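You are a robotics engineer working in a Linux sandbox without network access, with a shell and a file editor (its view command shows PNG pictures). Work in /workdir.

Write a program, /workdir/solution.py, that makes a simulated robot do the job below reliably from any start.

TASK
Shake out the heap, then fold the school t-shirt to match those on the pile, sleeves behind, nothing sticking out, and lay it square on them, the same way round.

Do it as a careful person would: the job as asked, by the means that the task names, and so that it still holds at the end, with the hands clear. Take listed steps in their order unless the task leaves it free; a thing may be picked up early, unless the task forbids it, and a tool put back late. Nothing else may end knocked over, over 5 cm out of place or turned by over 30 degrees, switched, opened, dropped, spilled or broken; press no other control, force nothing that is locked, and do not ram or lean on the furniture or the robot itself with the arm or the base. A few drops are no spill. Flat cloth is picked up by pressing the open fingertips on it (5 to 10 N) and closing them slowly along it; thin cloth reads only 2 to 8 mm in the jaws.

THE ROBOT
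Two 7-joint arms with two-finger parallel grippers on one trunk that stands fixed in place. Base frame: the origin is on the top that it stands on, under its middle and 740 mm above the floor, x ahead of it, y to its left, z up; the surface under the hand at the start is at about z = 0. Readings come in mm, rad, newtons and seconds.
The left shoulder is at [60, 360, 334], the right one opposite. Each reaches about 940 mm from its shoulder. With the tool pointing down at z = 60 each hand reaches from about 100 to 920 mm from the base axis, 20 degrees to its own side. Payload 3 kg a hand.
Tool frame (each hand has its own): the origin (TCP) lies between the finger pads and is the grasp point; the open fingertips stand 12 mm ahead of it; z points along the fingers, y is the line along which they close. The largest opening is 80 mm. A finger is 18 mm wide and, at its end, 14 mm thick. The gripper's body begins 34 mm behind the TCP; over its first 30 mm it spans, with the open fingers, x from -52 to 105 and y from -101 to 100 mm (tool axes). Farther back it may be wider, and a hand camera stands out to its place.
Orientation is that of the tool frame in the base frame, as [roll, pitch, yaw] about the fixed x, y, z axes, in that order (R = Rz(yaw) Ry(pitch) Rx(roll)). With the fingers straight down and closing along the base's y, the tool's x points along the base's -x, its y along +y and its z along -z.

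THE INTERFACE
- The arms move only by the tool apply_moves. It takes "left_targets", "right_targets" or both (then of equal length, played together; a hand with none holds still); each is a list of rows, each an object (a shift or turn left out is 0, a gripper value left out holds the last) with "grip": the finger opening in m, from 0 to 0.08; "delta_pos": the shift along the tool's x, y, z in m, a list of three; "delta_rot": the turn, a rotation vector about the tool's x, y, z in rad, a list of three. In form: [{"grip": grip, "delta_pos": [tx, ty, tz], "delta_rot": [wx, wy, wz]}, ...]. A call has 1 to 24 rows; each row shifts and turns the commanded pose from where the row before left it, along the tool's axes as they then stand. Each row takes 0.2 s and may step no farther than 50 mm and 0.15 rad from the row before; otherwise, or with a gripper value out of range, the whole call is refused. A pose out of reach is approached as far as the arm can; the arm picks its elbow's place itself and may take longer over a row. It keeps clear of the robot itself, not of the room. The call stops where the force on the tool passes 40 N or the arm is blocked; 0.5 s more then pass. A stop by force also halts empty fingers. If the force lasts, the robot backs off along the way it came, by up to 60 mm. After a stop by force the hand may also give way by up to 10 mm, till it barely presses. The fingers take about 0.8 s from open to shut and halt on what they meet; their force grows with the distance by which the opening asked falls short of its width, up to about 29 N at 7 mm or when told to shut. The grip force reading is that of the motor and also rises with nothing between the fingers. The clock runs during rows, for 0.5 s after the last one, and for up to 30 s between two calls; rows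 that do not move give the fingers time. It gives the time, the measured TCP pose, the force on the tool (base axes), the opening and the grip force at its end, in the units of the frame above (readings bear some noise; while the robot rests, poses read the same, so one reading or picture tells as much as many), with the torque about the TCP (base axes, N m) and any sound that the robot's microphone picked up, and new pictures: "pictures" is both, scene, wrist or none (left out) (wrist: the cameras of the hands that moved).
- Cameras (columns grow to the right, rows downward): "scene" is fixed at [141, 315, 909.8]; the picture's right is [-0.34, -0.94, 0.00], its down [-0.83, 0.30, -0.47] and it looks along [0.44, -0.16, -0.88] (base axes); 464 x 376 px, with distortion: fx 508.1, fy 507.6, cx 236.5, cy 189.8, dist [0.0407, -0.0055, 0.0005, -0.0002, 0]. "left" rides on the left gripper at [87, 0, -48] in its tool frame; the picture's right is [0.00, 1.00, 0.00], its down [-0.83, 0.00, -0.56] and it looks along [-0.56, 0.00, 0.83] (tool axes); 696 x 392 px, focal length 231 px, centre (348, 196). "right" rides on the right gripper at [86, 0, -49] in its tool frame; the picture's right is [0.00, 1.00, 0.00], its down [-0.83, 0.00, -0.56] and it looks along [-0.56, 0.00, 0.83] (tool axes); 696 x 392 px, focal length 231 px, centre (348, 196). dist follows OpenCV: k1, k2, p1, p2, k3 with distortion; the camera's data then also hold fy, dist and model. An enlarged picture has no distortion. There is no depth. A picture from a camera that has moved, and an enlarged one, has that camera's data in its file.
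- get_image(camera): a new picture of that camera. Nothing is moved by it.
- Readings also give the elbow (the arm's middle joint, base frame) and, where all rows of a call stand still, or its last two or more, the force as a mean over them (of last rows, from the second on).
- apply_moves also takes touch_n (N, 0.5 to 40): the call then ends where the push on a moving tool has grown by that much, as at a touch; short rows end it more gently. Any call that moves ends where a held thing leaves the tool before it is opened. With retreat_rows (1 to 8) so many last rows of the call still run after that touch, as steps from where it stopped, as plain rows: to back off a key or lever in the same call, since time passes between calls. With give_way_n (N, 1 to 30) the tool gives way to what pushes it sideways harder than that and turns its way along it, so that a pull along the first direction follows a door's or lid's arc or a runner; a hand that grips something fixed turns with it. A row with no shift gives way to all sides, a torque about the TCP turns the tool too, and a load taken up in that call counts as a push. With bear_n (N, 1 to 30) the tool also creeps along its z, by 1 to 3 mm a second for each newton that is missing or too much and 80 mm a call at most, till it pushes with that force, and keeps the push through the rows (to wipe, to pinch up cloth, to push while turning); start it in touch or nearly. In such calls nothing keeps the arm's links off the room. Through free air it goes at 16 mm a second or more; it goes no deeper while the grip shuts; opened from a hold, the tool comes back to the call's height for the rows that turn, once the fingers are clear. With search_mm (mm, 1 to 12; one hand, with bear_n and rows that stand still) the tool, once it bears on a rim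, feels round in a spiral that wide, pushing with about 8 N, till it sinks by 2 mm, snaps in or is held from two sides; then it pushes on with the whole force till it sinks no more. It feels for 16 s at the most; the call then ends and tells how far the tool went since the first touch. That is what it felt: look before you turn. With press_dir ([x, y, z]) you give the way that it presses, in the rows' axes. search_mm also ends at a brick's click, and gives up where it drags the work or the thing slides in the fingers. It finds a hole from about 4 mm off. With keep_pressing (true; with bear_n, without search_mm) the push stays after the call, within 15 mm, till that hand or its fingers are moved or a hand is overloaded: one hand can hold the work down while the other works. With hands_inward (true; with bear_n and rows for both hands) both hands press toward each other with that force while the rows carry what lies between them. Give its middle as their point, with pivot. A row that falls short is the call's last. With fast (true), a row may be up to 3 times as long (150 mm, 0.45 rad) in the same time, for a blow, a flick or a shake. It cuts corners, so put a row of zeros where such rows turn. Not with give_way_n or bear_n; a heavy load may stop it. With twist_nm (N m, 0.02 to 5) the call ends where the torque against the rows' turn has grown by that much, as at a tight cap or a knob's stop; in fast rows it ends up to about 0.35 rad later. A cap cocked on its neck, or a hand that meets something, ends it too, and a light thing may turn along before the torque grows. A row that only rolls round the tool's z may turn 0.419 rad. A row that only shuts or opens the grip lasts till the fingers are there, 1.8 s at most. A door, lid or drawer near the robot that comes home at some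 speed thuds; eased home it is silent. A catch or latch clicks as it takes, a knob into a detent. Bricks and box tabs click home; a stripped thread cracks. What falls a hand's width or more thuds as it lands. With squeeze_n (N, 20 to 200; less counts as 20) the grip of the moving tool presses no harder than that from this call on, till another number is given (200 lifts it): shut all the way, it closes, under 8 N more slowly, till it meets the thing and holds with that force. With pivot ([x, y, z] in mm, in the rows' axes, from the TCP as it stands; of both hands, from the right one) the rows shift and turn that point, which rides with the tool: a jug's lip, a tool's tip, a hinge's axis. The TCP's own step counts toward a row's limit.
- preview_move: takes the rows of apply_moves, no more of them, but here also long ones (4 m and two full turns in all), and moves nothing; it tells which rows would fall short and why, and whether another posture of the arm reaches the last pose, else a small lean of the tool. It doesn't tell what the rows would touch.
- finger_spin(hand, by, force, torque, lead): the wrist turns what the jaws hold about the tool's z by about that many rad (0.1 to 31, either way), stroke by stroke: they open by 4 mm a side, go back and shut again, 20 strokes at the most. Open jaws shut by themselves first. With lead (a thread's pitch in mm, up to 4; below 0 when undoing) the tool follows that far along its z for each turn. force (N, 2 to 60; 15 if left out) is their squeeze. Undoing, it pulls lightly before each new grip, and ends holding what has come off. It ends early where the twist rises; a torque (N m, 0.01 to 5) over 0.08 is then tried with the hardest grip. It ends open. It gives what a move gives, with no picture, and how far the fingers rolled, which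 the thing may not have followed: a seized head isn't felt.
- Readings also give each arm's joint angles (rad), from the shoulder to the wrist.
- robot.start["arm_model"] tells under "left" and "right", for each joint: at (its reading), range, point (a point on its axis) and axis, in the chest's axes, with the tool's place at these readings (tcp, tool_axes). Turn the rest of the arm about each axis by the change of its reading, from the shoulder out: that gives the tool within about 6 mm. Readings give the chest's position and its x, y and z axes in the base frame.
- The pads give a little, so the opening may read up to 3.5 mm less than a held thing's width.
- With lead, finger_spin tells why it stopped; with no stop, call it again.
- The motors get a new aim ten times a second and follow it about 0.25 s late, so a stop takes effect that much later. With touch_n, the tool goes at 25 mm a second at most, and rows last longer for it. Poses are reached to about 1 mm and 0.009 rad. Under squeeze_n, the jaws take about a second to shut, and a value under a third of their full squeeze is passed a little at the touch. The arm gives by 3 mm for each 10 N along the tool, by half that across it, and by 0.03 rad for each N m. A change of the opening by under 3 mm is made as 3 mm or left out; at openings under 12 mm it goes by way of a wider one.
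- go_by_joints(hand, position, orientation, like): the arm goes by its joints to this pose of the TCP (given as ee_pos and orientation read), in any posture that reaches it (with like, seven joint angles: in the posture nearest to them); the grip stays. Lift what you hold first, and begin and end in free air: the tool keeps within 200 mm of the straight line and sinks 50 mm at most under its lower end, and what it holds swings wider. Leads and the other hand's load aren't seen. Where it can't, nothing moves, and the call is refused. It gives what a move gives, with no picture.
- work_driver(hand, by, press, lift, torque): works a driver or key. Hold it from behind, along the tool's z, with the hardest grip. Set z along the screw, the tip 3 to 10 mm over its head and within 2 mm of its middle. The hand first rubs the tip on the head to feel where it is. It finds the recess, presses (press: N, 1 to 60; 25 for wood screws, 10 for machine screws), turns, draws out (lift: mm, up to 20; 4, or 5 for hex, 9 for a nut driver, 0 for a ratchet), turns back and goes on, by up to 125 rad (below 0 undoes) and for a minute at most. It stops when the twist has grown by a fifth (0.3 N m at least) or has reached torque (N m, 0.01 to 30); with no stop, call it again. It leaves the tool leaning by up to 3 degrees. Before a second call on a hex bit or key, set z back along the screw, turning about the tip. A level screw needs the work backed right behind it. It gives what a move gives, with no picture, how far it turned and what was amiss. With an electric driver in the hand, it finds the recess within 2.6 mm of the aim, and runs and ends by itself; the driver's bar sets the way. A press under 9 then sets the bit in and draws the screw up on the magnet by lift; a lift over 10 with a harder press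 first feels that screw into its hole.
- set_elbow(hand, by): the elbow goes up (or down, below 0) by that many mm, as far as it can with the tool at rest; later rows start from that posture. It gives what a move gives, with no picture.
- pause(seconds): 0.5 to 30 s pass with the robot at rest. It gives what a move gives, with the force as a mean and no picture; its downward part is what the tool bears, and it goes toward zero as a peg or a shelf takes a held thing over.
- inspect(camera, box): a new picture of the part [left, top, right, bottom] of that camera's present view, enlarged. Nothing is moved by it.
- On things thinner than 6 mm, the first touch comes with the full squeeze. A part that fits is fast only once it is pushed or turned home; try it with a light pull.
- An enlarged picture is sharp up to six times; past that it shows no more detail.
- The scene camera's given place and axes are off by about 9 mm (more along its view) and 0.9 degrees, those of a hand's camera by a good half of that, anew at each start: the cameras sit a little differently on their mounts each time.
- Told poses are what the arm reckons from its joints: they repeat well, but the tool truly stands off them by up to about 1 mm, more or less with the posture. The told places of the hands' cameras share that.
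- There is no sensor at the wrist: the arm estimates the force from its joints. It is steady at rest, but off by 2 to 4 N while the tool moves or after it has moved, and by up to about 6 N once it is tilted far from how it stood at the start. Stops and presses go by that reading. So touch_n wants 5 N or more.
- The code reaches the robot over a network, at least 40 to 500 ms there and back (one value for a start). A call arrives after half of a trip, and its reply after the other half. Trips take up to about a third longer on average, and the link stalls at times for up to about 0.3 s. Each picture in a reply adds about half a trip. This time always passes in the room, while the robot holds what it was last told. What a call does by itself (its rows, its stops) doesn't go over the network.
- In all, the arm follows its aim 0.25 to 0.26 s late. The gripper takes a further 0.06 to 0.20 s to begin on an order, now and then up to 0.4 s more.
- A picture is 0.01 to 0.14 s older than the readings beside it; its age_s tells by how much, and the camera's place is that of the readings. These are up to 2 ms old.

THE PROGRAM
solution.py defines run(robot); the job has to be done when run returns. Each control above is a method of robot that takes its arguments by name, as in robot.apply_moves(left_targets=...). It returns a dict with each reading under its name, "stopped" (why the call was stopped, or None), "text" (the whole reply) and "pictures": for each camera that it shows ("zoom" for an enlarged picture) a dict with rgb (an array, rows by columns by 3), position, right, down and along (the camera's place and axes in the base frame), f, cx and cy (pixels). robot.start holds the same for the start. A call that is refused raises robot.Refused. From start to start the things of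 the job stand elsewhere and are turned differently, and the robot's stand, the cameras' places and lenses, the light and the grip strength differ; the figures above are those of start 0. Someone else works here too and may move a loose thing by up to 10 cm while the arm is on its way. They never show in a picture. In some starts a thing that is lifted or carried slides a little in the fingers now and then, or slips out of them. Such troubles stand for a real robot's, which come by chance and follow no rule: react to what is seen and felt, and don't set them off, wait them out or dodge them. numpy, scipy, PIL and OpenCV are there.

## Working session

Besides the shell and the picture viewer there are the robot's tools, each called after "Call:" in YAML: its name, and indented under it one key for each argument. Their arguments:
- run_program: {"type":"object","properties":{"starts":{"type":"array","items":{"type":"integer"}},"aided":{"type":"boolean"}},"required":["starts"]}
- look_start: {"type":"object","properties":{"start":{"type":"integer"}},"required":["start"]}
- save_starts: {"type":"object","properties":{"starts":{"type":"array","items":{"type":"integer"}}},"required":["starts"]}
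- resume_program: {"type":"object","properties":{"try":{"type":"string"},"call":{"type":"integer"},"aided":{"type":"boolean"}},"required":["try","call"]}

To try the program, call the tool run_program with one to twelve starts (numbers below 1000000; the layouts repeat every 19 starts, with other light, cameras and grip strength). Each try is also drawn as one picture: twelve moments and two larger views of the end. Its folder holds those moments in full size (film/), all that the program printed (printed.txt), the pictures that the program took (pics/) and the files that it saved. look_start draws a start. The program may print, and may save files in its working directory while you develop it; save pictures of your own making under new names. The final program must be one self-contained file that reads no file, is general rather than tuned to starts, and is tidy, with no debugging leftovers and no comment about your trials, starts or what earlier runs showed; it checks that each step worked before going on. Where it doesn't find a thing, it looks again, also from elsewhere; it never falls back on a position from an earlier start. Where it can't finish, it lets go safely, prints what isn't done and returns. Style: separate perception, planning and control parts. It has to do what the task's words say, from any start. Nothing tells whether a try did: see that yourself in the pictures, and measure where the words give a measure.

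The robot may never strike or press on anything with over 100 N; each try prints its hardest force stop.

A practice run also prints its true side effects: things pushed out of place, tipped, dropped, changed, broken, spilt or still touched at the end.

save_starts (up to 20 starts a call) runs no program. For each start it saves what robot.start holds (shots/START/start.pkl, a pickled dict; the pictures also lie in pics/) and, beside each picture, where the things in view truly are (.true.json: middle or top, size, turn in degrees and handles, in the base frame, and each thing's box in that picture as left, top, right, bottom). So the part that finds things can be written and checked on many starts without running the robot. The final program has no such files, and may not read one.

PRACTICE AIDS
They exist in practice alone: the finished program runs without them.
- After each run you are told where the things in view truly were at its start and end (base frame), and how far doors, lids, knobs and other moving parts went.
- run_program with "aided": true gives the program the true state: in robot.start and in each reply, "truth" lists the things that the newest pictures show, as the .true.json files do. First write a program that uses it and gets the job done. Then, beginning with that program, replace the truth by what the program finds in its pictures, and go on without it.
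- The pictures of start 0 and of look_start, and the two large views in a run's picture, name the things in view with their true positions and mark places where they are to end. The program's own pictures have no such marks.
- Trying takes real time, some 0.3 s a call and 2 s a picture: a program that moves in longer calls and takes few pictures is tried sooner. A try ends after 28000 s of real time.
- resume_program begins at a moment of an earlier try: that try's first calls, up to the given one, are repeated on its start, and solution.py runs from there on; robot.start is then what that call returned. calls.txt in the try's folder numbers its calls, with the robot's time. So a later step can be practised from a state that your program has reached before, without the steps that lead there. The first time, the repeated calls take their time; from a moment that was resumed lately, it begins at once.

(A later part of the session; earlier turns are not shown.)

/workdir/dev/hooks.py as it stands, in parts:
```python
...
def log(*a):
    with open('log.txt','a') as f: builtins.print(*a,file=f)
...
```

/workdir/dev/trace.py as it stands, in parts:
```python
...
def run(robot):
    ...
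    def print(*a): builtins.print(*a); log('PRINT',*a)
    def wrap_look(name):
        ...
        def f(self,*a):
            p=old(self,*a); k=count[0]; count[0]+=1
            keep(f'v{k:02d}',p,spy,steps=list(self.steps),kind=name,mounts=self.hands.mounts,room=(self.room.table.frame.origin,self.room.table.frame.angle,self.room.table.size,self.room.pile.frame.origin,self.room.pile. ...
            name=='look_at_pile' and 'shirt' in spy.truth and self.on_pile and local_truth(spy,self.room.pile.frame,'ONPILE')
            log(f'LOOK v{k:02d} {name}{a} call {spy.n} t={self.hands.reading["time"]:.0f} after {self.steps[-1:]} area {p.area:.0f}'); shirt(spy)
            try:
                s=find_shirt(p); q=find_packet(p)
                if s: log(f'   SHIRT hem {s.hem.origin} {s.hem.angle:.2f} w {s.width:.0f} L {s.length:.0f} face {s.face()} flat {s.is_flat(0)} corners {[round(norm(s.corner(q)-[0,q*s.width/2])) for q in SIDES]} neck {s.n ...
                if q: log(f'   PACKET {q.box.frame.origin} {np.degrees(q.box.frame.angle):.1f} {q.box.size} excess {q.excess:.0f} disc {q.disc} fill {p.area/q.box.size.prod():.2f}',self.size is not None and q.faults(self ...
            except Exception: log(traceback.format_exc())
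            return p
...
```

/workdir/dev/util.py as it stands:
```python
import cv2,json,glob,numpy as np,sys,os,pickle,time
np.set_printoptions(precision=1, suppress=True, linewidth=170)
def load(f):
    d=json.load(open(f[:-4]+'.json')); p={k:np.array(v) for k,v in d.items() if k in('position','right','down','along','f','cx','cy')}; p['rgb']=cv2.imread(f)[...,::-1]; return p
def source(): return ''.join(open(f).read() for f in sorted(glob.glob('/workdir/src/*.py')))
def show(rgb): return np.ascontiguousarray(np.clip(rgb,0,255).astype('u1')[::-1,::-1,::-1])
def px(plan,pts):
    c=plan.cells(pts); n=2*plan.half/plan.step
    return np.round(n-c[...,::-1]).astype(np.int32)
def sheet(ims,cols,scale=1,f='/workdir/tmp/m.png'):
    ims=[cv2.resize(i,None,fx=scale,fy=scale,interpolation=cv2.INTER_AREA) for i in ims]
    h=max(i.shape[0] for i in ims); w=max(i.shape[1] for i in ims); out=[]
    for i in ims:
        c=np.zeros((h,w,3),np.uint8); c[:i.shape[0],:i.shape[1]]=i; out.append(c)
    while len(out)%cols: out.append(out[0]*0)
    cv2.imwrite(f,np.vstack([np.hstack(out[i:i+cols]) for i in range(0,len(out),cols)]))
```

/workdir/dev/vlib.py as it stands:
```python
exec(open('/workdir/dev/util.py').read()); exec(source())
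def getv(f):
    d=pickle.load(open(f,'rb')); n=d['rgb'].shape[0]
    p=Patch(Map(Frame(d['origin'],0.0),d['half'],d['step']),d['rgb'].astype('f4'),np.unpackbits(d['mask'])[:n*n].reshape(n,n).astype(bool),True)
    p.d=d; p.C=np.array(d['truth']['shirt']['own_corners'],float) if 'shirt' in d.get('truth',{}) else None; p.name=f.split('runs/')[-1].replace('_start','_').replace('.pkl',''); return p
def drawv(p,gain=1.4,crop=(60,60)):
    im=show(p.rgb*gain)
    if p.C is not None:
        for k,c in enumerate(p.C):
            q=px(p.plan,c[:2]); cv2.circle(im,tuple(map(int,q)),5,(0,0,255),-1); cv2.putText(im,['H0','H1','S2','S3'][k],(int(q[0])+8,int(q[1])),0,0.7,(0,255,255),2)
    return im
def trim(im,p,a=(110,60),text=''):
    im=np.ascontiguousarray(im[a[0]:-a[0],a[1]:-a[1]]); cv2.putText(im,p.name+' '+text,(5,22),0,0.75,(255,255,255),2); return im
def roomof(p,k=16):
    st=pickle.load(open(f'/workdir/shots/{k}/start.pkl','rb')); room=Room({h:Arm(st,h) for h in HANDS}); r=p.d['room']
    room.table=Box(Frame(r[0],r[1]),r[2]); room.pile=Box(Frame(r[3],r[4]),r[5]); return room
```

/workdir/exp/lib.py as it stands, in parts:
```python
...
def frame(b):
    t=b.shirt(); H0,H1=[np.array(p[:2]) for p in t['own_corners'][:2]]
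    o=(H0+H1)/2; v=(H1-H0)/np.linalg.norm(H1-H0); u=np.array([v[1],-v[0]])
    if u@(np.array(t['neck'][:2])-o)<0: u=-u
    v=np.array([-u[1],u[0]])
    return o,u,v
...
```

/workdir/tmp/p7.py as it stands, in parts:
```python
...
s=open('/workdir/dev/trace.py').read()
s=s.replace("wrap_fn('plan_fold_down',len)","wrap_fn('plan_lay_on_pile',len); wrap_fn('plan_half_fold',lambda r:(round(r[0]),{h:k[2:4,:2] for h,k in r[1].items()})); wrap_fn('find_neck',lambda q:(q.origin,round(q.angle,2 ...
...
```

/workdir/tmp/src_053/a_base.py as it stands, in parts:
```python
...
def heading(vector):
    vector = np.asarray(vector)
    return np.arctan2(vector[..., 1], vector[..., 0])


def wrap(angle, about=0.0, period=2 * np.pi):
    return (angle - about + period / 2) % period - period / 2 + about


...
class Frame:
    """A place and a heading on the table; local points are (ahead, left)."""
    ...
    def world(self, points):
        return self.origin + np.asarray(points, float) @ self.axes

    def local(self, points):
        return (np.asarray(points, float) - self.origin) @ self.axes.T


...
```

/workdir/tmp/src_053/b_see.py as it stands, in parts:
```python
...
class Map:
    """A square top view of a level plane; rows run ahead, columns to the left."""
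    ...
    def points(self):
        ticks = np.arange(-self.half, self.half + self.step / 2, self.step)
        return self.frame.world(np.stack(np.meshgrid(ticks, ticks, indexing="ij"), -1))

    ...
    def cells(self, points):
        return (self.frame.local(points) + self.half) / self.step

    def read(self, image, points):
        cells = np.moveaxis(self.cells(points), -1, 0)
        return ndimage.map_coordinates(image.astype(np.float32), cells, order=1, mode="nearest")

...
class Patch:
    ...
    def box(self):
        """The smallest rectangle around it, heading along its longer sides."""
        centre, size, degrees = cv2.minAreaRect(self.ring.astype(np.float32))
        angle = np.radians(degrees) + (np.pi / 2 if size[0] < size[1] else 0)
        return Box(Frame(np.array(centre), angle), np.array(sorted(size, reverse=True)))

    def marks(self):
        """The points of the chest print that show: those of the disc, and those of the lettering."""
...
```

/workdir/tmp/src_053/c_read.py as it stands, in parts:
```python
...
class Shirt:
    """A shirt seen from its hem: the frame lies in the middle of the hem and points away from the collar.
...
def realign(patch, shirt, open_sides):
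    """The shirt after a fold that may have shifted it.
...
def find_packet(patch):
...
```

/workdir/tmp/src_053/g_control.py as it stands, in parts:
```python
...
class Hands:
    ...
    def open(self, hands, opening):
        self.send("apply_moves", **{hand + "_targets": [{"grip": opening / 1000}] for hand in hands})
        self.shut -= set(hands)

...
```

View /workdir/tmp/m1.png

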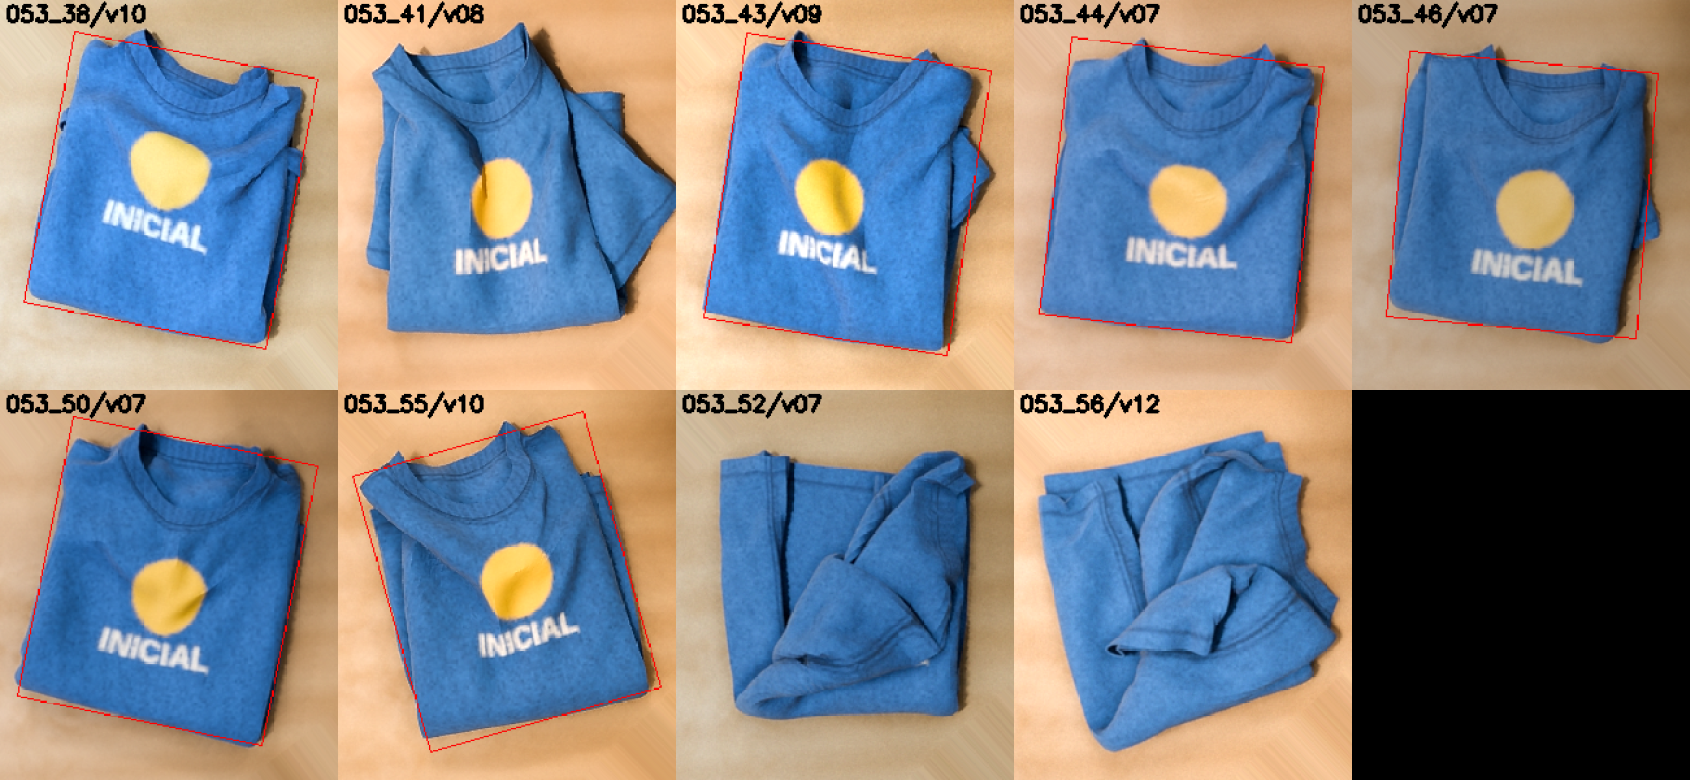

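View /workdir/tmp/m.png

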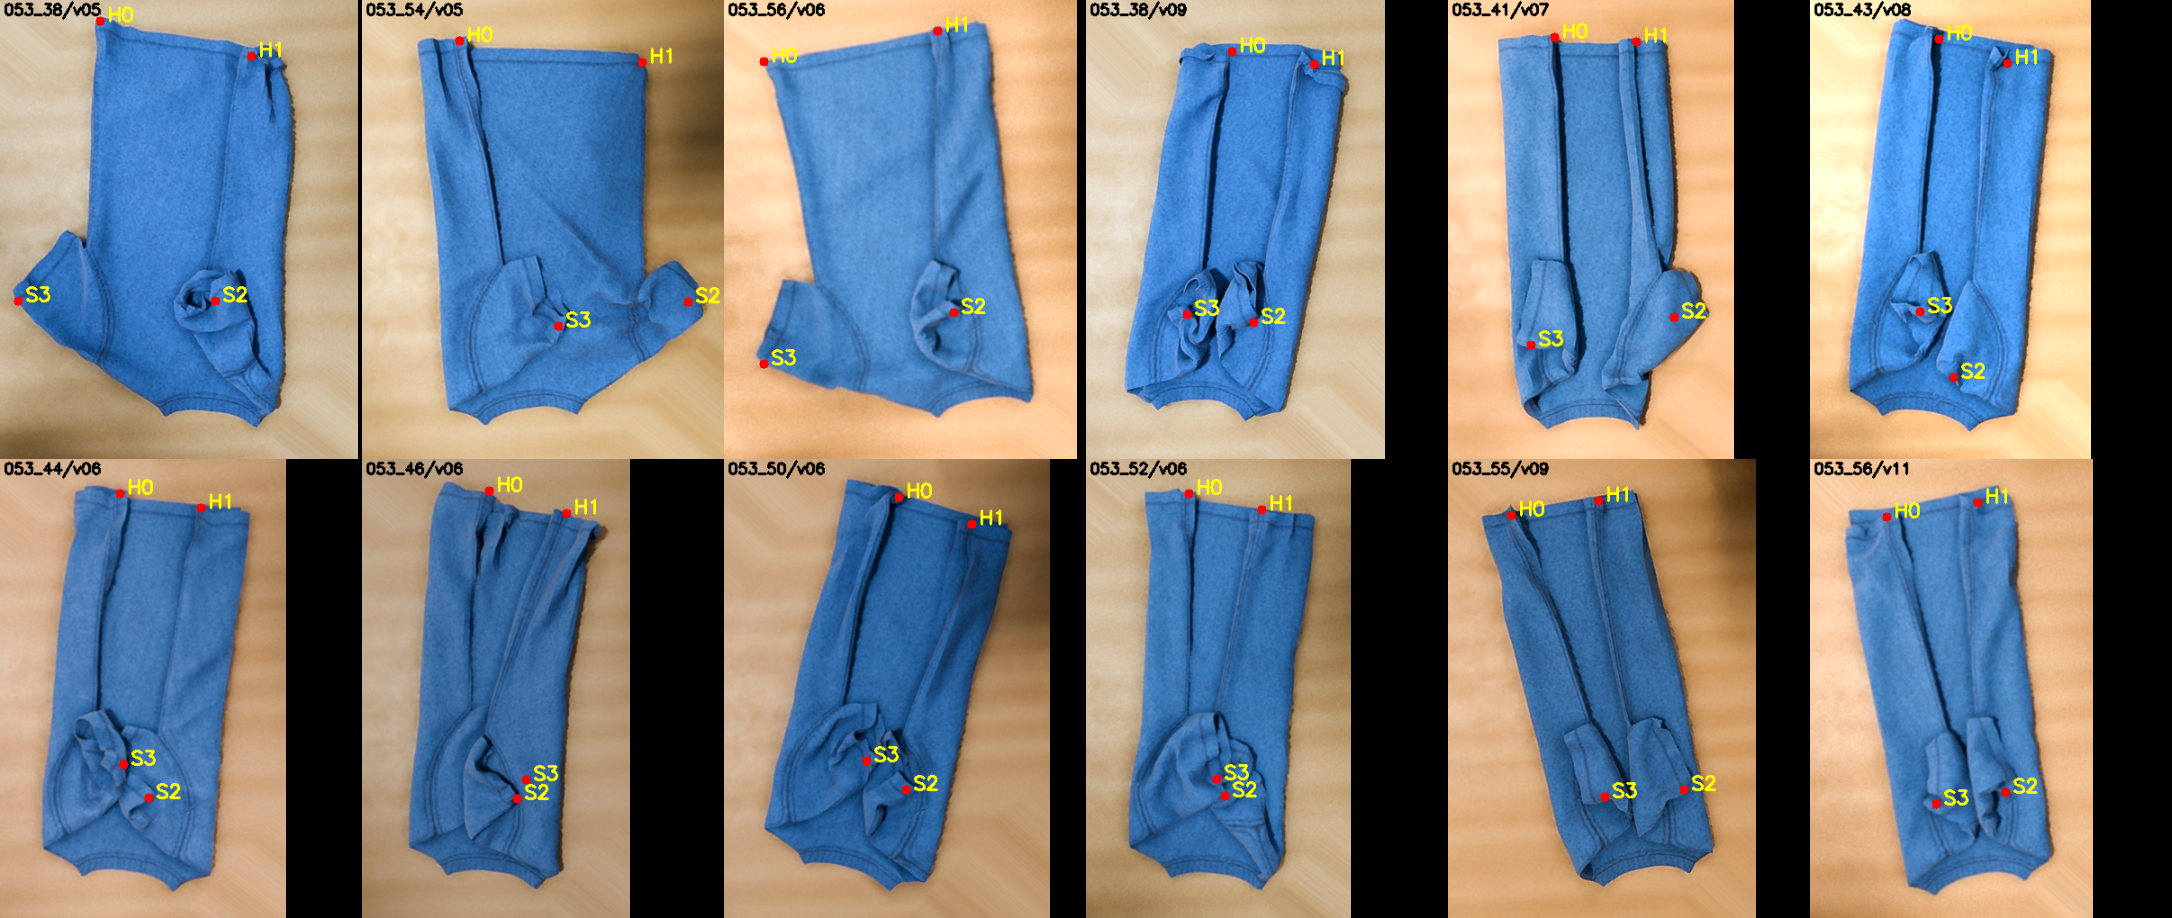

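```bash
cd /workdir; for k in 38 54 56; do echo "== $k"; grep -v '^#' runs/053_start$k/log.txt | grep -A12 -m1 "LINE" | cut -c1-260; done; for k in 52 56 46 43; do echo "== $k"; grep -B9 -A3 "PRINT Looking" runs/053_start$k/log.txt | cut -c1-300; done
```

```text
== 38
   LINE 1 90.86582977337869 edges [154.5 154.9 152.8 149.  147.2 144.4 181.6 207.6 212.  169. ] [146.4 149.9 151.4 152.3 155.  157.6 208.8 235.9 233.  201.2]
   plan_side_fold 0.2s (15, {'left': array([558.3, 112.3,  15. ,  -0.1,   0. ,   0. ]), 'right': array([286.7, 199. ,  15. ,  -0.1,   0. ,   0. ])})
   LINE -1 90.86582977337869 edges [154.5 154.9 152.8 149.  147.2 144.4 181.6 207.6 212.  169. ] [146.4 149.9 151.4 152.3 155.  157.6 208.8 235.9 233.  201.2]
   plan_side_fold 0.3s (3, {'left': array([ 527.1, -143.7,   15. ,    3. ,    0. ,    0. ]), 'right': array([ 247.7, -208.6,   15. ,    1.5,    0.1,   -0.1])})
   plan_half_fold 0.1s (16, {'left': array([[204.8,  94. ],
       [204.8,  94. ]]), 'right': array([[174.2, -63.6],
       [174.2, -63.6]])})
   realign 0.0s (array([564.7, -17.7]), np.float64(-0.06), 427, array([148.7, 151.4, 150.5, 149.1, 147.9, 175.3, 205.1, 225.8, 184.9, 118.7]), array([150.7, 152.9, 152.9, 152.4, 152.9, 153.9, 204.3, 232.1, 215. , 168.3]))
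   LINE -1 90.86582977337869 edges [150.1 151.2 150.1 149.1 148.  148.4 195.5 226.2 208.  155.6] [151.6 153.  152.7 152.4 152.8 153.8 197.1 222.9 233.4 198. ]
   plan_side_fold 0.3s (3, {'left': array([ 531.4, -143.4,   15. ,    3.1,    0. ,    0. ]), 'right': array([ 246.4, -208.4,   15. ,    1.3,    0.2,   -0.1])})
LOOK v05 look(10,) call 69 t=186 after ['fold'] area 95801
   shirt [[588.0, 128.0, 13.0], [549.0, -40.0, 31.0], [277.0, 0.0, 15.0], [277.0, 219.0, 11.0]] neck [149.0, 0.0, 2.0] open 0.66 top 42.0 c [350.0, 23.0, 7.0] [('top', [316.0, -461.0], None), ('low', [315.0, -463.0], None)]
   realign 0.0s (array([561.1, -17. ]), np.float64(-0.05), 421, array([148.4, 150.6, 150.5, 148.9, 148.2, 179.2, 209.1, 221.3, 178.7, 110.4]), array([58.1, 69.2, 73.2, 73.6, 70.9, 69.5, 71.6, 72.7, 75.9, 72.8]))
== 54
   LINE 1 90.44694220928557 edges [159.1 157.5 156.9 155.3 152.7 150.1 146.7 197.  211.7 203.7] [157.4 156.6 156.2 155.8 155.5 156.9 205.6 222.  212.3 166.6]
   plan_side_fold 0.2s (15, {'left': array([570.8, 158.6,  15. ,  -0. ,   0. ,   0. ]), 'right': array([272.4, 218. ,  15. ,  -0. ,   0. ,   0. ])})
   LINE -1 90.44694220928557 edges [159.1 157.5 156.9 155.3 152.7 150.1 146.7 197.  211.7 203.7] [157.4 156.6 156.2 155.8 155.5 156.9 205.6 222.  212.3 166.6]
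   plan_side_fold 0.2s (15, {'left': array([ 562.1, -111.4,   15. ,    3.1,    0. ,    0. ]), 'right': array([ 298.8, -171.3,   15. ,    3.1,    0. ,    0. ])})
   plan_half_fold 0.1s (6, {'left': array([[225.4, 108.5],
       [189.4, 109.1]]), 'right': array([[215.3, -51.4],
       [179.3, -50.8]])})
   realign 0.0s (array([590. ,  23.7]), np.float64(0.07), 412, array([159.9, 161.6, 163.3, 165.1, 164.8, 165.3, 219.3, 241.5, 213.2, 131.7]), array([150.7, 153.4, 149.8, 146.9, 142.3, 140.5, 186.8, 200.2, 166.3,  93.4]))
   LINE 1 90.44694220928557 edges [160.  162.3 163.6 164.9 165.  165.3 207.7 227.2 242.3 210. ] [156.7 152.9 149.6 147.3 143.8 140.5 139.5 196.1 200.6 160.6]
   plan_side_fold 0.3s (15, {'left': array([560.7, 158.3,  15. ,   0.1,   0. ,   0. ]), 'right': array([270.9, 218.7,  15. ,   0.1,   0. ,   0. ])})
LOOK v05 look(10,) call 68 t=157 after ['fold'] area 96678
   shirt [[597.0, 73.0, 14.0], [573.0, -130.0, 2.0], [307.0, -181.0, 8.0], [280.0, -37.0, 20.0]] neck [182.0, -7.0, 2.0] open 0.67 top 40.0 c [371.0, -15.0, 6.0] [('top', [315.0, -460.0], None), ('low', [313.0, -463.0], None)]
   realign 0.0s (array([588.7,  22.4]), np.float64(-0.02), 416, array([93.6, 88.7, 85.8, 80.9, 74.1, 70.2, 66.5, 64.5, 62.6, 57.7]), array([157. , 156.5, 156.4, 156.2, 156.1, 157.9, 218.5, 220.5, 171.9, 114.7]))
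== 56
   LINE 1 90.1954933152611 edges [154.9 152.9 151.4 150.5 152.4 152.8 194.2 214.6 232.2 191.4] [148.6 149.3 151.7 153.5 156.8 157.5 157.7 217.5 233.3 200.2]
   plan_side_fold 0.3s (15, {'left': array([549. , 200.9,  15. ,   0.2,   0. ,   0. ]), 'right': array([249. , 217.6,  15. ,   0.2,   0. ,   0. ])})
   LINE -1 90.1954933152611 edges [154.9 152.9 151.4 150.5 152.4 152.8 194.2 214.6 232.2 191.4] [148.6 149.3 151.7 153.5 156.8 157.5 157.7 217.5 233.3 200.2]
   plan_side_fold 0.2s (13, {'left': array([596.4, -49.3,  15. ,   0.2,   0. ,   0. ]), 'right': array([ 330.3, -186.3,   15. ,    2. ,    0. ,   -0.2])})
   plan_half_fold 0.1s (18, {'left': array([[211.7,  81.2],
       [164.6,  71.6]]), 'right': array([[236.5, -77.1],
       [189.5, -86.6]])})
   realign 0.0s (array([592.8,  80.6]), np.float64(0.21), 424, array([150.9, 150.9, 149.4, 148.9, 151.3, 152.3, 201.7, 229.6, 206.4, 129.1]), array([151.7, 151.3, 153.5, 155.1, 158. , 158.3, 199.6, 225.1, 217.2, 154. ]))
   LINE -1 90.1954933152611 edges [151.9 150.2 149.1 148.9 151.2 152.1 194.8 216.7 230.9 187. ] [151.6 151.8 153.7 155.1 157.9 158.3 158.  215.3 232.9 200.8]
   plan_side_fold 0.2s (14, {'left': array([597.6, -49. ,  15. ,   0.2,   0. ,   0. ]), 'right': array([ 330. , -186.3,   15. ,    2. ,    0. ,   -0.2])})
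LOOK v06 look(10,) call 77 t=177 after ['fold'] area 97162
   shirt [[567.0, 235.0, 8.0], [601.0, 42.0, 17.0], [288.0, 24.0, 29.0], [231.0, 235.0, 10.0]] neck [187.0, -10.0, 2.0] open 0.67 top 36.0 c [371.0, 67.0, 6.0] [('top', [315.0, -414.0], None), ('low', [315.0, -408.0], None)]
   realign 0.0s (array([593.6,  75. ]), np.float64(0.2), 422, array([155.5, 154.1, 152.1, 151. , 153. , 153.6, 202.6, 226.5, 207.5, 126.1]), array([86.5, 82.3, 76.2, 74.4, 69.7, 65.9, 64.6, 63.1, 63. , 59.3]))
== 52
   shirt [[589.0, 37.0, 18.0], [571.0, -44.0, 13.0], [253.0, -3.0, 31.0], [272.0, 6.0, 29.0]] neck [161.0, 0.0, 2.0] open 0.5 top 39.0 c [361.0, 0.0, 9.0] [('top', [318.0, -439.0], None), ('low', [316.0, -430.0], None)]
   realign 0.0s (array([575.7, -12.7]), np.float64(-0.09), 421, array([96. , 87.3, 86. , 85.6, 83.4, 81.7, 81.1, 85.6, 86.7, 83.9]), array([89.6, 89.7, 87.6, 83.6, 81.9, 82.2, 81.8, 83.4, 83.7, 87.4]))
   plan_half_fold 0.1s (6, {'left': array([[217. ,  87.8],
       [205. ,  88.9]]), 'right': array([[182.2, -49.7],
       [170.3, -48.6]])})
#81 apply  t=208/731 l:[195  95  94] F[1 2 2] w41.6 q[ 0.1 -0.2  1.1  3.   0.5  0.4 -1.2] r:[162 -48  93] F[1 1 2] w41.9 q 
#82 apply  t=212/744 l:[197  96  23] F[0 0 2] w41.6 q r:[161 -48  24] F[0 0 2] w41.9 q 
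#83 apply ['bear_n'] t=214/765 l:[217  88  19] F[0 0 2] w1.6 q r:[182 -50  19] F[-1  1  4] w3.5 q 
#84 apply  t=220/812 l:[572  59  36] F[0 1 4] w0.0 q r:[582 -85  35] F[1 1 3] w3.2 q 
PRINT Looking again: no cloth between the fingers
#85 apply  t=221/821 r:[582 -84  35] F[1 0 3] w3.2 q 
#86 apply  t=222/832 l:[572  58  36] F[0 1 4] w49.7 q r:[582 -85  35] F[1 0 3] w50.0 q 
#87 apply  t=223/843 l:[571  58 111] F[-2 -1  2] w49.7 q r:[582 -85 111] F[ 1  2 -1] w50.2 q 
== 56
   shirt [[576.0, 85.0, 14.0], [592.0, -16.0, 9.0], [270.0, -47.0, 15.0], [257.0, 30.0, 19.0]] neck [174.0, -16.0, 2.0] open 0.51 top 36.0 c [368.0, 9.0, 8.0] [('top', [315.0, -414.0], None), ('low', [315.0, -408.0], None)]
   realign 0.0s (array([591.1,  46.3]), np.float64(0.16), 430, array([87.5, 90.9, 89.4, 89.2, 87.3, 85.1, 83. , 82.3, 82.4, 81.2]), array([97.9, 96.4, 87.2, 88.5, 87. , 86.2, 84. , 82.8, 83.1, 80.5]))
   plan_half_fold 0.1s (13, {'left': array([[189.6,  51.1],
       [154.1,  45.4]]), 'right': array([[214.8, -80.6],
       [179.3, -86.2]])})
#134 apply  t=316/1255 l:[171  48  91] F[0 0 0] w41.8 q[-0.1 -0.1  1.4  2.9  0.4  0.3 -0.5] r:[195 -89  94] F[-2  0  1] w41.8 q 
#135 apply  t=318/1259 l:[170  47  23] F[ 0 -1  0] w41.8 q[-1.3 -0.3  2.8  2.8  0.9  0.  -0.8] r:[196 -89  24] F[-2  0  1] w41.8 q 
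#136 apply ['bear_n'] t=321/1273 l:[191  51  16] F[-2  0  4] w1.4 q[-1.4 -0.4  2.9  2.8  1.   0.  -0.9] r:[216 -81  20] F[-1  1  6] w3.1 q 
#137 apply  t=326/1300 l:[557 108  35] F[-1 -2  0] w0.0 q r:[574 -23  35] F[ 0 -1  2] w2.7 q 
PRINT Looking again: no cloth between the fingers
#138 apply  t=327/1304 r:[574 -23  35] F[ 0 -1  2] w2.7 q 
#139 apply  t=328/1311 l:[557 108  35] F[ 0 -1  0] w50.0 q r:[574 -23  36] F[ 1 -1  2] w49.6 q 
#140 apply  t=329/1316 l:[558 108 110] F[ 0 -1  1] w50.0 q r:[573 -23 111] F[ 2 -1  3] w49.6 q 
== 46
LOOK v08 look_at_pile(45.0,) call 91 t=251 after ['fold'] area 36431
   shirt [[543.0, 19.0, 6.0], [510.0, -59.0, 7.0], [426.0, -116.0, 4.0], [446.0, -30.0, 18.0]] neck [538.0, -30.0, 2.0] open 0.26 top 40.0 c [436.0, -14.0, 14.0] [('top', [306.0, -486.0], None), ('low', [303.0, -486.0], None)]
   PACKET [ 302.4 -487.4] 25.7 [213.2 177.4] excess 4 disc [-13.6   1.4] fill 0.96 []
   plan_lift 0.0s (9, {'left': array([493.6,  62.7,  21. ,   4.6,   0. ,   0. ]), 'right': array([480.8, -85.3,  21. ,   1.5,   0. ,   0. ])}, np.float64(146.96576257337045))
#92 apply  t=260/932 l:[524  61 139] F[ 0 -1 -1] w61.9 q[ 2.5 -0.9 -1.8  2.1 -1.1  1.  -0.4] r:[510 -88 137] F[3 0 0] w61.9 q 
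#93 apply  t=261/933 l:[524  62  96] F[-2  1  0] w61.9 q[ 2.6 -1.  -1.9  2.1 -1.2  1.  -0.4] r:[511 -88  94] F[ 2 -1  0] w61.9 q 
#94 apply  t=263/942 l:[524  60  26] F[-4 -2  2] w61.9 q[ 2.7 -1.1 -2.1  2.  -1.2  1.  -0.4] r:[511 -88  27] F[1 0 0] w61.2 q 
#95 apply ['bear_n'] t=266/968 l:[492  62  19] F[-3 -2  6] w8.2 q[ 2.6 -1.1 -2.1  2.1 -1.2  1.  -0.3] r:[480 -85  24] F[0 0 8] w10.1 q 
#96 apply  t=270/1022 l:[ 342 -149  239] F[-2 -3 -1] w7.9 q[ 2.9 -1.1 -1.6  2.  -0.9  1.2  0.2] r:[ 361 -310  238] F[1 4 0] w9.4 q[ 0.5 -0.7 -0.4  2.9 -0.3  0.9 -1.4]  left hand out of reach, approached as far as the arm can: row 16 (row 16: joint 1 at its end (1 is at the shoulder); short by 21.0 m
PRINT Looking again: a hand fell short of its way
#97 apply  t=273/1063 l:[389 141  44] F[-1 -3  1] w7.9 q[ 2.  -1.3 -1.9  2.6 -1.5  0.9 -0.1] r:[410 -20  46] F[2 3 4] w9.4 q 
#98 apply  t=279/1115 l:[390 141  44] F[-2  0  0] w50.4 q[ 2.  -1.3 -1.9  2.6 -1.5  0.9 -0.1] r:[410 -20  46] F[0 0 1] w49.4 q 
#99 apply  t=281/1123 l:[389 141 119] F[-2 -1 -3] w50.4 q[ 1.9 -1.2 -1.7  2.6 -1.3  1.  -0.1] r:[410 -22 120] F[ 2  0 -1] w49.4 q 
--
#106 apply  t=300/1145 l:[480  39 197] F[0 1 0] w40.1 q r:[ 405 -560  422] F[2 0 1] w79.9 q 
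#107 apply  t=301/1148 l:[432 -48  89] F[-1 -1  2] w40.1 q r:[ 351 -604  419] F[2 1 0] w79.9 q 
#108 apply  t=303/1157 l:[435 -50  25] F[ 0 -4 11] w39.6 q 
#109 apply ['bear_n'] t=305/1177 l:[428 -31  23] F[ 1 -4  6] w0.0 q 
#110 apply  t=306/1184 l:[427 -29  28] F[-1 -3  0] w0.0 q 
#111 apply  t=308/1193 l:[427 -29  28] F[-1 -3  0] w39.8 q 
#112 apply  t=309/1201 l:[427 -29 103] F[-1 -2 -3] w40.1 q 
#113 apply  t=310/1207 l:[432 -41  22] F[-3 -1  2] w40.1 q 
#114 apply ['bear_n'] t=313/1223 l:[425 -23  18] F[-1 -3  5] w0.0 q 
PRINT Looking again: no cloth between the fingers
#115 apply  t=316/1237 l:[426 -24  19] F[ 0 -2  3] w49.9 q r:[ 351 -604  419] F[2 1 0] w49.9 q 
#116 apply  t=317/1245 l:[425 -21  90] F[-2 -1 -3] w50.2 q 
#117 apply  t=318/1249 l:[425 -22  90] F[-1 -2 -2] w50.2 q r:[ 351 -604  419] F[2 1 0] w49.9 q 
== 43
   PREVIEW False {'left': [244.5, -299.41, 215.8, -1.64, 0.1, -0.28], 'right': [234.7, -444.64, 215.8, 1.5, 0.0, 0.0]}
    every row is in reach
   PREVIEW True {'left': [244.5, -299.41, 215.8, -1.64, -0.09, -0.35], 'right': [234.7, -444.64, 215.8, 1.5, 0.0, 0.0]}
#128 apply  t=309/1207 l:[ 244 -300  244] F[-2  0  1] w8.8 q r:[ 235 -445  245] F[1 1 0] w6.8 q 
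#129 pause ['seconds'] t=311/1216 
   HANGING H0[-103   31  242] H1[ 1 83 61] S2[-107 -107  185] S3[-114   52  197] N[-74   7 241] C[-107   15  157] top 275.0
#132 apply  t=316/1257 l:[ 389 -309   90] F[ 0  0 -1] w8.4 q r:[ 380 -455   88] F[-1  0  2] w6.8 q[ 1.  -0.  -1.3  2.9 -0.1  0.2 -1.7] 
#133 apply  t=317/1264 l:[ 389 -310   89] F[ 0  0 -1] w29.6 q r:[ 380 -455   88] F[-1  0  2] w29.6 q[ 1.  -0.  -1.3  2.9 -0.1  0.2 -1.7] 
#134 apply  t=319/1278 l:[ 399 -310   92] F[-1  0 -1] w29.6 q[ 0.9  0.9  0.3  1.4 -0.3  0.8 -0.4] r:[ 403 -456   94] F[-1 -1  0] w29.6 q[ 1.3 -0.3 -1.7  2.8 -0.8  0.4 -1.2]  left hand out of reach, approached as far as the arm can: row 1 (row 1: the arm would meet the other arm; short by 13.0 mm and
PRINT Looking again: a hand fell short of its way
#135 apply  t=320/1284 l:[ 399 -310   92] F[ 0  0 -1] w49.6 q r:[ 403 -456   94] F[-1 -2  0] w49.6 q[ 1.3 -0.3 -1.7  2.8 -0.8  0.4 -1.2] 
#136 apply  t=322/1292 l:[ 399 -311  167] F[-1  1  1] w49.6 q r:[ 402 -456  169] F[0 1 1] w49.6 q[ 0.8 -0.6 -1.2  2.8 -0.8  0.7 -1.2] 
#137 apply  t=323/1293 l:[ 399 -311  167] F[-1  1  1] w49.6 q r:[ 402 -456  169] F[0 1 1] w49.6 q[ 0.8 -0.6 -1.2  2.8 -0.8  0.7 -1.2] 
```

```bash
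cd /workdir; cat > tmp/t23.py <<'E'
exec(open('/workdir/dev/vlib.py').read())
import re
for n in '052_start0/v07 052_start2/v09 052_start3/v07 052_start5/v09 052_start6/v09 052_start8/v08 052_start12/v07 052_start14/v08 052_start16/v09 052_start17/v09 053_start38/v10 053_start43/v09 053_start44/v07 053_start46/v07 053_start50/v07 053_start55/v10'.split():
    p=getv(f'/workdir/runs/{n}.pkl'); k=int(n[-2:]); s=getv(f'/workdir/runs/{n[:-2]}{k-1:02d}.pkl'); q=find_packet(p)
    t=s.d['truth']['shirt']; H=s.C[:2,:2]; F=Frame(H.mean(0),heading(H.mean(0)-t['neck'][:2])); S=realign(s,Shirt(s,F,314),[]); F=S.hem
    fl=[v for v in (getv(f'/workdir/runs/{n[:-2]}{j:02d}.pkl') for j in range(k-5,k-1)) if v.d['steps'][-1:]!=['fold']][-1]; tf=fl.d['truth']['shirt']; G=Frame(fl.C[:2,:2].mean(0),heading(fl.C[:2,:2].mean(0)-tf['neck'][:2]))
    ends=[S.outline[np.abs(S.outline[:,1]-y)<4,0].max() for y in (70,-70)]
    d,l=p.marks(); ax=heading(d.mean(0)-np.median(l,0)); ring=F.local(p.ring); near=ring[(ring[:,0]<ring[:,0].min()+35)&(np.abs(ring[:,1]-ring[:,1].mean())<65)]
    print(n,'flatH',G.local(fl.C[:2,:2])[:,0].round(),'stripH',F.local(H)[:,0].round(),'hem ends',np.round(ends),'after',F.local(p.C[:2,:2]).round().tolist(),'fold x %.0f slope %.2f'%tuple(np.polyfit(near[:,1],near[:,0],1)[::-1]),'print ang %.2f box ang %.2f'%(wrap(ax-F.angle),wrap(q.box.frame.angle-F.angle)))
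E
python3 tmp/t23.py; grep -h -A1 "bear_n" runs/05[123]_*/log.txt | python3 -c "
import sys,re
L=[l for l in sys.stdin]
R=[]
for a,b in zip(L,L[1:]):
    if 'bear_n' in a and b.startswith('#'):
        wa=dict(re.findall(r'([lr]):\[[^]]*\] F\[[^]]*\] w([\d.]+)',a)); wb=dict(re.findall(r'([lr]):\[[^]]*\] F\[[^]]*\] w([\d.]+)',b))
        R+=[(float(wa[h]),float(wb[h])) for h in wa if h in wb]
import numpy as np
R=np.array(R)
for lo,hi in ((0,.8),(.8,1.3),(1.3,1.7),(1.7,2),(2,2.4),(2.4,3),(3,4),(4,20)):
    m=(R[:,0]>=lo)&(R[:,0]<hi); print(lo,hi,m.sum(),(R[m,1]<0.8).sum())
"
```

```text
052_start0/v07 flatH [ 11. -11.] stripH [  6. -12.] hem ends [13. -2.] after [[-21.0, 46.0], [-44.0, -58.0]] fold x -228 slope -0.01 print ang -0.10 box ang 0.03
052_start2/v09 flatH [ 8. -8.] stripH [ 14. -28.] hem ends [10. -6.] after [[-7.0, 44.0], [-61.0, -22.0]] fold x -210 slope 0.02 print ang -0.10 box ang -0.01
052_start3/v07 flatH [ 6. -6.] stripH [-5. -4.] hem ends [2. 4.] after [[-6.0, 49.0], [-4.0, -19.0]] fold x -208 slope 0.01 print ang -0.16 box ang -0.01
052_start5/v09 flatH [ 10. -10.] stripH [4. 5.] hem ends [7. 8.] after [[3.0, 49.0], [0.0, -51.0]] fold x -193 slope 0.03 print ang -0.11 box ang 0.02
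052_start6/v09 flatH [ 5. -5.] stripH [ -3. -15.] hem ends [-5. -4.] after [[-6.0, 28.0], [-20.0, -26.0]] fold x -202 slope -0.01 print ang -0.12 box ang 0.04
052_start8/v08 flatH [ 10. -10.] stripH [  6. -17.] hem ends [15. -3.] after [[-24.0, 22.0], [-50.0, -24.0]] fold x -221 slope -0.01 print ang -0.04 box ang -0.02
052_start12/v07 flatH [ 9. -9.] stripH [  7. -20.] hem ends [13. -4.] after [[-38.0, 24.0], [-67.0, -46.0]] fold x -240 slope -0.01 print ang -0.04 box ang -0.00
052_start14/v08 flatH [ 6. -6.] stripH [ 7. -3.] hem ends [14.  0.] after [[9.0, 37.0], [-4.0, -38.0]] fold x -192 slope 0.00 print ang -0.01 box ang 0.01
052_start16/v09 flatH [ 1. -1.] stripH [-0. -8.] hem ends [5. 0.] after [[-32.0, 15.0], [-44.0, -49.0]] fold x -231 slope -0.01 print ang -0.03 box ang -0.07
052_start17/v09 flatH [ 12. -12.] stripH [  2. -13.] hem ends [6. 1.] after [[-17.0, 36.0], [-29.0, -42.0]] fold x -217 slope 0.00 print ang -0.10 box ang -0.01
053_start38/v10 flatH [-1.  1.] stripH [-15. -12.] hem ends [-11.   5.] after [[-11.0, 37.0], [-15.0, -58.0]] fold x -174 slope 0.04 print ang -0.19 box ang -0.01
053_start43/v09 flatH [ 9. -9.] stripH [ -7. -26.] hem ends [ 9. -4.] after [[-2.0, 25.0], [-22.0, -34.0]] fold x -185 slope 0.06 print ang -0.06 box ang -0.04
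053_start44/v07 flatH [ 8. -8.] stripH [ 4. -3.] hem ends [9. 1.] after [[0.0, 41.0], [-8.0, -36.0]] fold x -187 slope -0.02 print ang -0.18 box ang -0.01
053_start46/v07 flatH [ 7. -7.] stripH [15. -3.] hem ends [20. -6.] after [[-14.0, 30.0], [-40.0, -51.0]] fold x -212 slope 0.06 print ang -0.15 box ang -0.00
053_start50/v07 flatH [ 11. -11.] stripH [ -2. -12.] hem ends [ 5. -3.] after [[-41.0, 27.0], [-58.0, -50.0]] fold x -227 slope 0.01 print ang -0.15 box ang 0.04
053_start55/v10 flatH [ 0. -0.] stripH [ 0. -7.] hem ends [ 3. -4.] after [[-48.0, 43.0], [-59.0, -41.0]] fold x -229 slope 0.05 print ang -0.14 box ang 0.05
0 0.8 14 14
0.8 1.3 1 1
1.3 1.7 3 3
1.7 2 5 0
2 2.4 40 0
2.4 3 208 0
3 4 219 0
4 20 81 0
```

```bash
cd /workdir; cat > tmp/sf.py <<'E'
exec(open('/workdir/dev/vlib.py').read())
import re
ims=[]
for n in sys.argv[3:]:
    folder,v=n.split('/'); k=int(v[1:]); a=getv(f'/workdir/runs/{folder}/v{k-1:02d}.pkl'); b=getv(f'/workdir/runs/{n}.pkl')
    txt=open(f'/workdir/runs/{folder}/log.txt').read(); seg=txt[txt.index(f'LOOK v{k-1:02d}'):txt.index(f'LOOK v{k:02d}')]
    L=[l for l in seg.split('\n') if l.startswith('#')]; i=[j for j,l in enumerate(L) if 'bear_n' in l][-1]
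    P=lambda l:[np.array(list(map(float,m.split()))) for m in re.findall(r'[lr]:\[([^]]*)\]',l)]
    ra=re.findall(r'realign \S+ \(array\(\[([^]]*)\]\), np.float64\(([^)]*)\)',seg)[-1]; F=Frame(np.array([float(x) for x in ra[0].split(',')]),float(ra[1]))
    print(n,[(re.findall(r'w([\d.]+)',l),[np.r_[F.local(q[:2]),q[2]].round().astype(int).tolist() for q in P(l)]) for l in L[i-1:i+2]])
    for p in (a,b):
        M=Map(Frame(F.world([-215,0]),F.angle),260); c=p.plan.cells(M.points()); im=show(cv2.remap(p.rgb,c[...,1].astype('f4'),c[...,0].astype('f4'),cv2.INTER_LINEAR)*1.25)
        for y in (-90,90): cv2.polylines(im,[px(M,F.world([[20,y],[-450,y]]))],False,(0,0,255),1)
        for l,col in ((L[i-1],(0,255,0)),(L[i],(0,255,255)),(L[i+1],(255,0,255))):
            for q in P(l): cv2.circle(im,tuple(map(int,px(M,q[:2]))),5,col,-1)
        cv2.putText(im,p.name,(4,16),0,0.6,(0,0,0),2); ims.append(im)
sheet(ims,int(sys.argv[1]),float(sys.argv[2]))
E
python3 tmp/sf.py 6 0.66 053_start38/v05 053_start56/v06 053_start44/v05 053_start50/v05 053_start52/v05 053_start45/v07 053_start46/v05 053_start46/v06 053_start41/v07 053_start43/v08 053_start55/v07 053_start55/v08
```

```text
053_start38/v05 [(['36.4', '39.5'], [[-25, -145, 20], [-287, -214, 21]]), (['2.8', '3.1'], [[-25, -130, 16], [-307, -210, 16]]), (['2.8', '3.1'], [[-26, -52, 22], [-307, 25, 23]])]
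053_start56/v06 [(['35.7', '40.1'], [[-23, -145, 22], [-331, -212, 21]]), (['3.1', '3.4'], [[-22, -129, 15], [-312, -208, 17]]), (['3.1', '3.4'], [[-23, -52, 22], [-314, 24, 25]])]
053_start44/v05 [(['39.7', '36.5'], [[-328, -199, 21], [-24, -148, 20]]), (['4.1', '2.3'], [[-328, -180, 14], [-25, -130, 15]]), (['4.1', '2.3'], [[-330, 0, 23], [-25, -52, 24]])]
053_start50/v05 [(['39.8', '35.6'], [[-309, -195, 21], [-30, -150, 20]]), (['3.4', '2.8'], [[-307, -176, 16], [-29, -132, 15]]), (['3.4', '2.8'], [[-308, -3, 22], [-30, -50, 22]])]
053_start52/v05 [(['35.9', '40.0'], [[-28, -145, 20], [-301, -213, 21]]), (['3.2', '3.0'], [[-27, -127, 16], [-321, -210, 16]]), (['3.2', '3.0'], [[-29, -53, 23], [-321, 29, 23]])]
053_start45/v07 [(['36.4', '40.0'], [[-26, -148, 22], [-350, -212, 21]]), (['3.1', '3.7'], [[-26, -132, 15], [-330, -208, 16]]), (['2.9', '3.7'], [[-28, -48, 21], [-333, 23, 23]])]
053_start46/v05 [(['36.2', '39.8'], [[-18, 143, 21], [-286, 232, 21]]), (['2.6', '2.9'], [[-18, 126, 14], [-286, 213, 15]]), (['2.4', '2.9'], [[-21, 55, 22], [-288, -28, 21]])]
053_start46/v06 [(['36.0', '40.1'], [[-21, -145, 21], [-280, -202, 21]]), (['2.4', '3.6'], [[-20, -128, 15], [-299, -197, 16]]), (['2.4', '3.6'], [[-22, -50, 22], [-300, 19, 23]])]
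053_start41/v07 [(['40.0', '35.9'], [[-379, -149, 22], [-20, -146, 21]]), (['4.7', '3.9'], [[-365, -136, 15], [-20, -127, 14]]), (['4.7', '3.9'], [[-364, -45, 23], [-21, -53, 22]])]
053_start43/v08 [(['40.0', '36.4'], [[-364, -178, 22], [-32, -152, 21]]), (['4.4', '4.4'], [[-364, -160, 16], [-32, -134, 15]]), (['4.0', '4.0'], [[-365, -22, 23], [-34, -44, 24]])]
053_start55/v07 [(['35.8', '40.0'], [[-20, 137, 22], [-345, 192, 21]]), (['2.5', '4.0'], [[-20, 119, 15], [-344, 173, 16]]), (['2.5', '4.0'], [[-22, 62, 22], [-347, 9, 23]])]
053_start55/v08 [(['36.0', '40.0'], [[-30, -146, 20], [-361, -171, 21]]), (['3.4', '3.9'], [[-26, -130, 15], [-361, -151, 15]]), (['3.4', '3.9'], [[-25, -55, 22], [-361, -36, 25]])]
```

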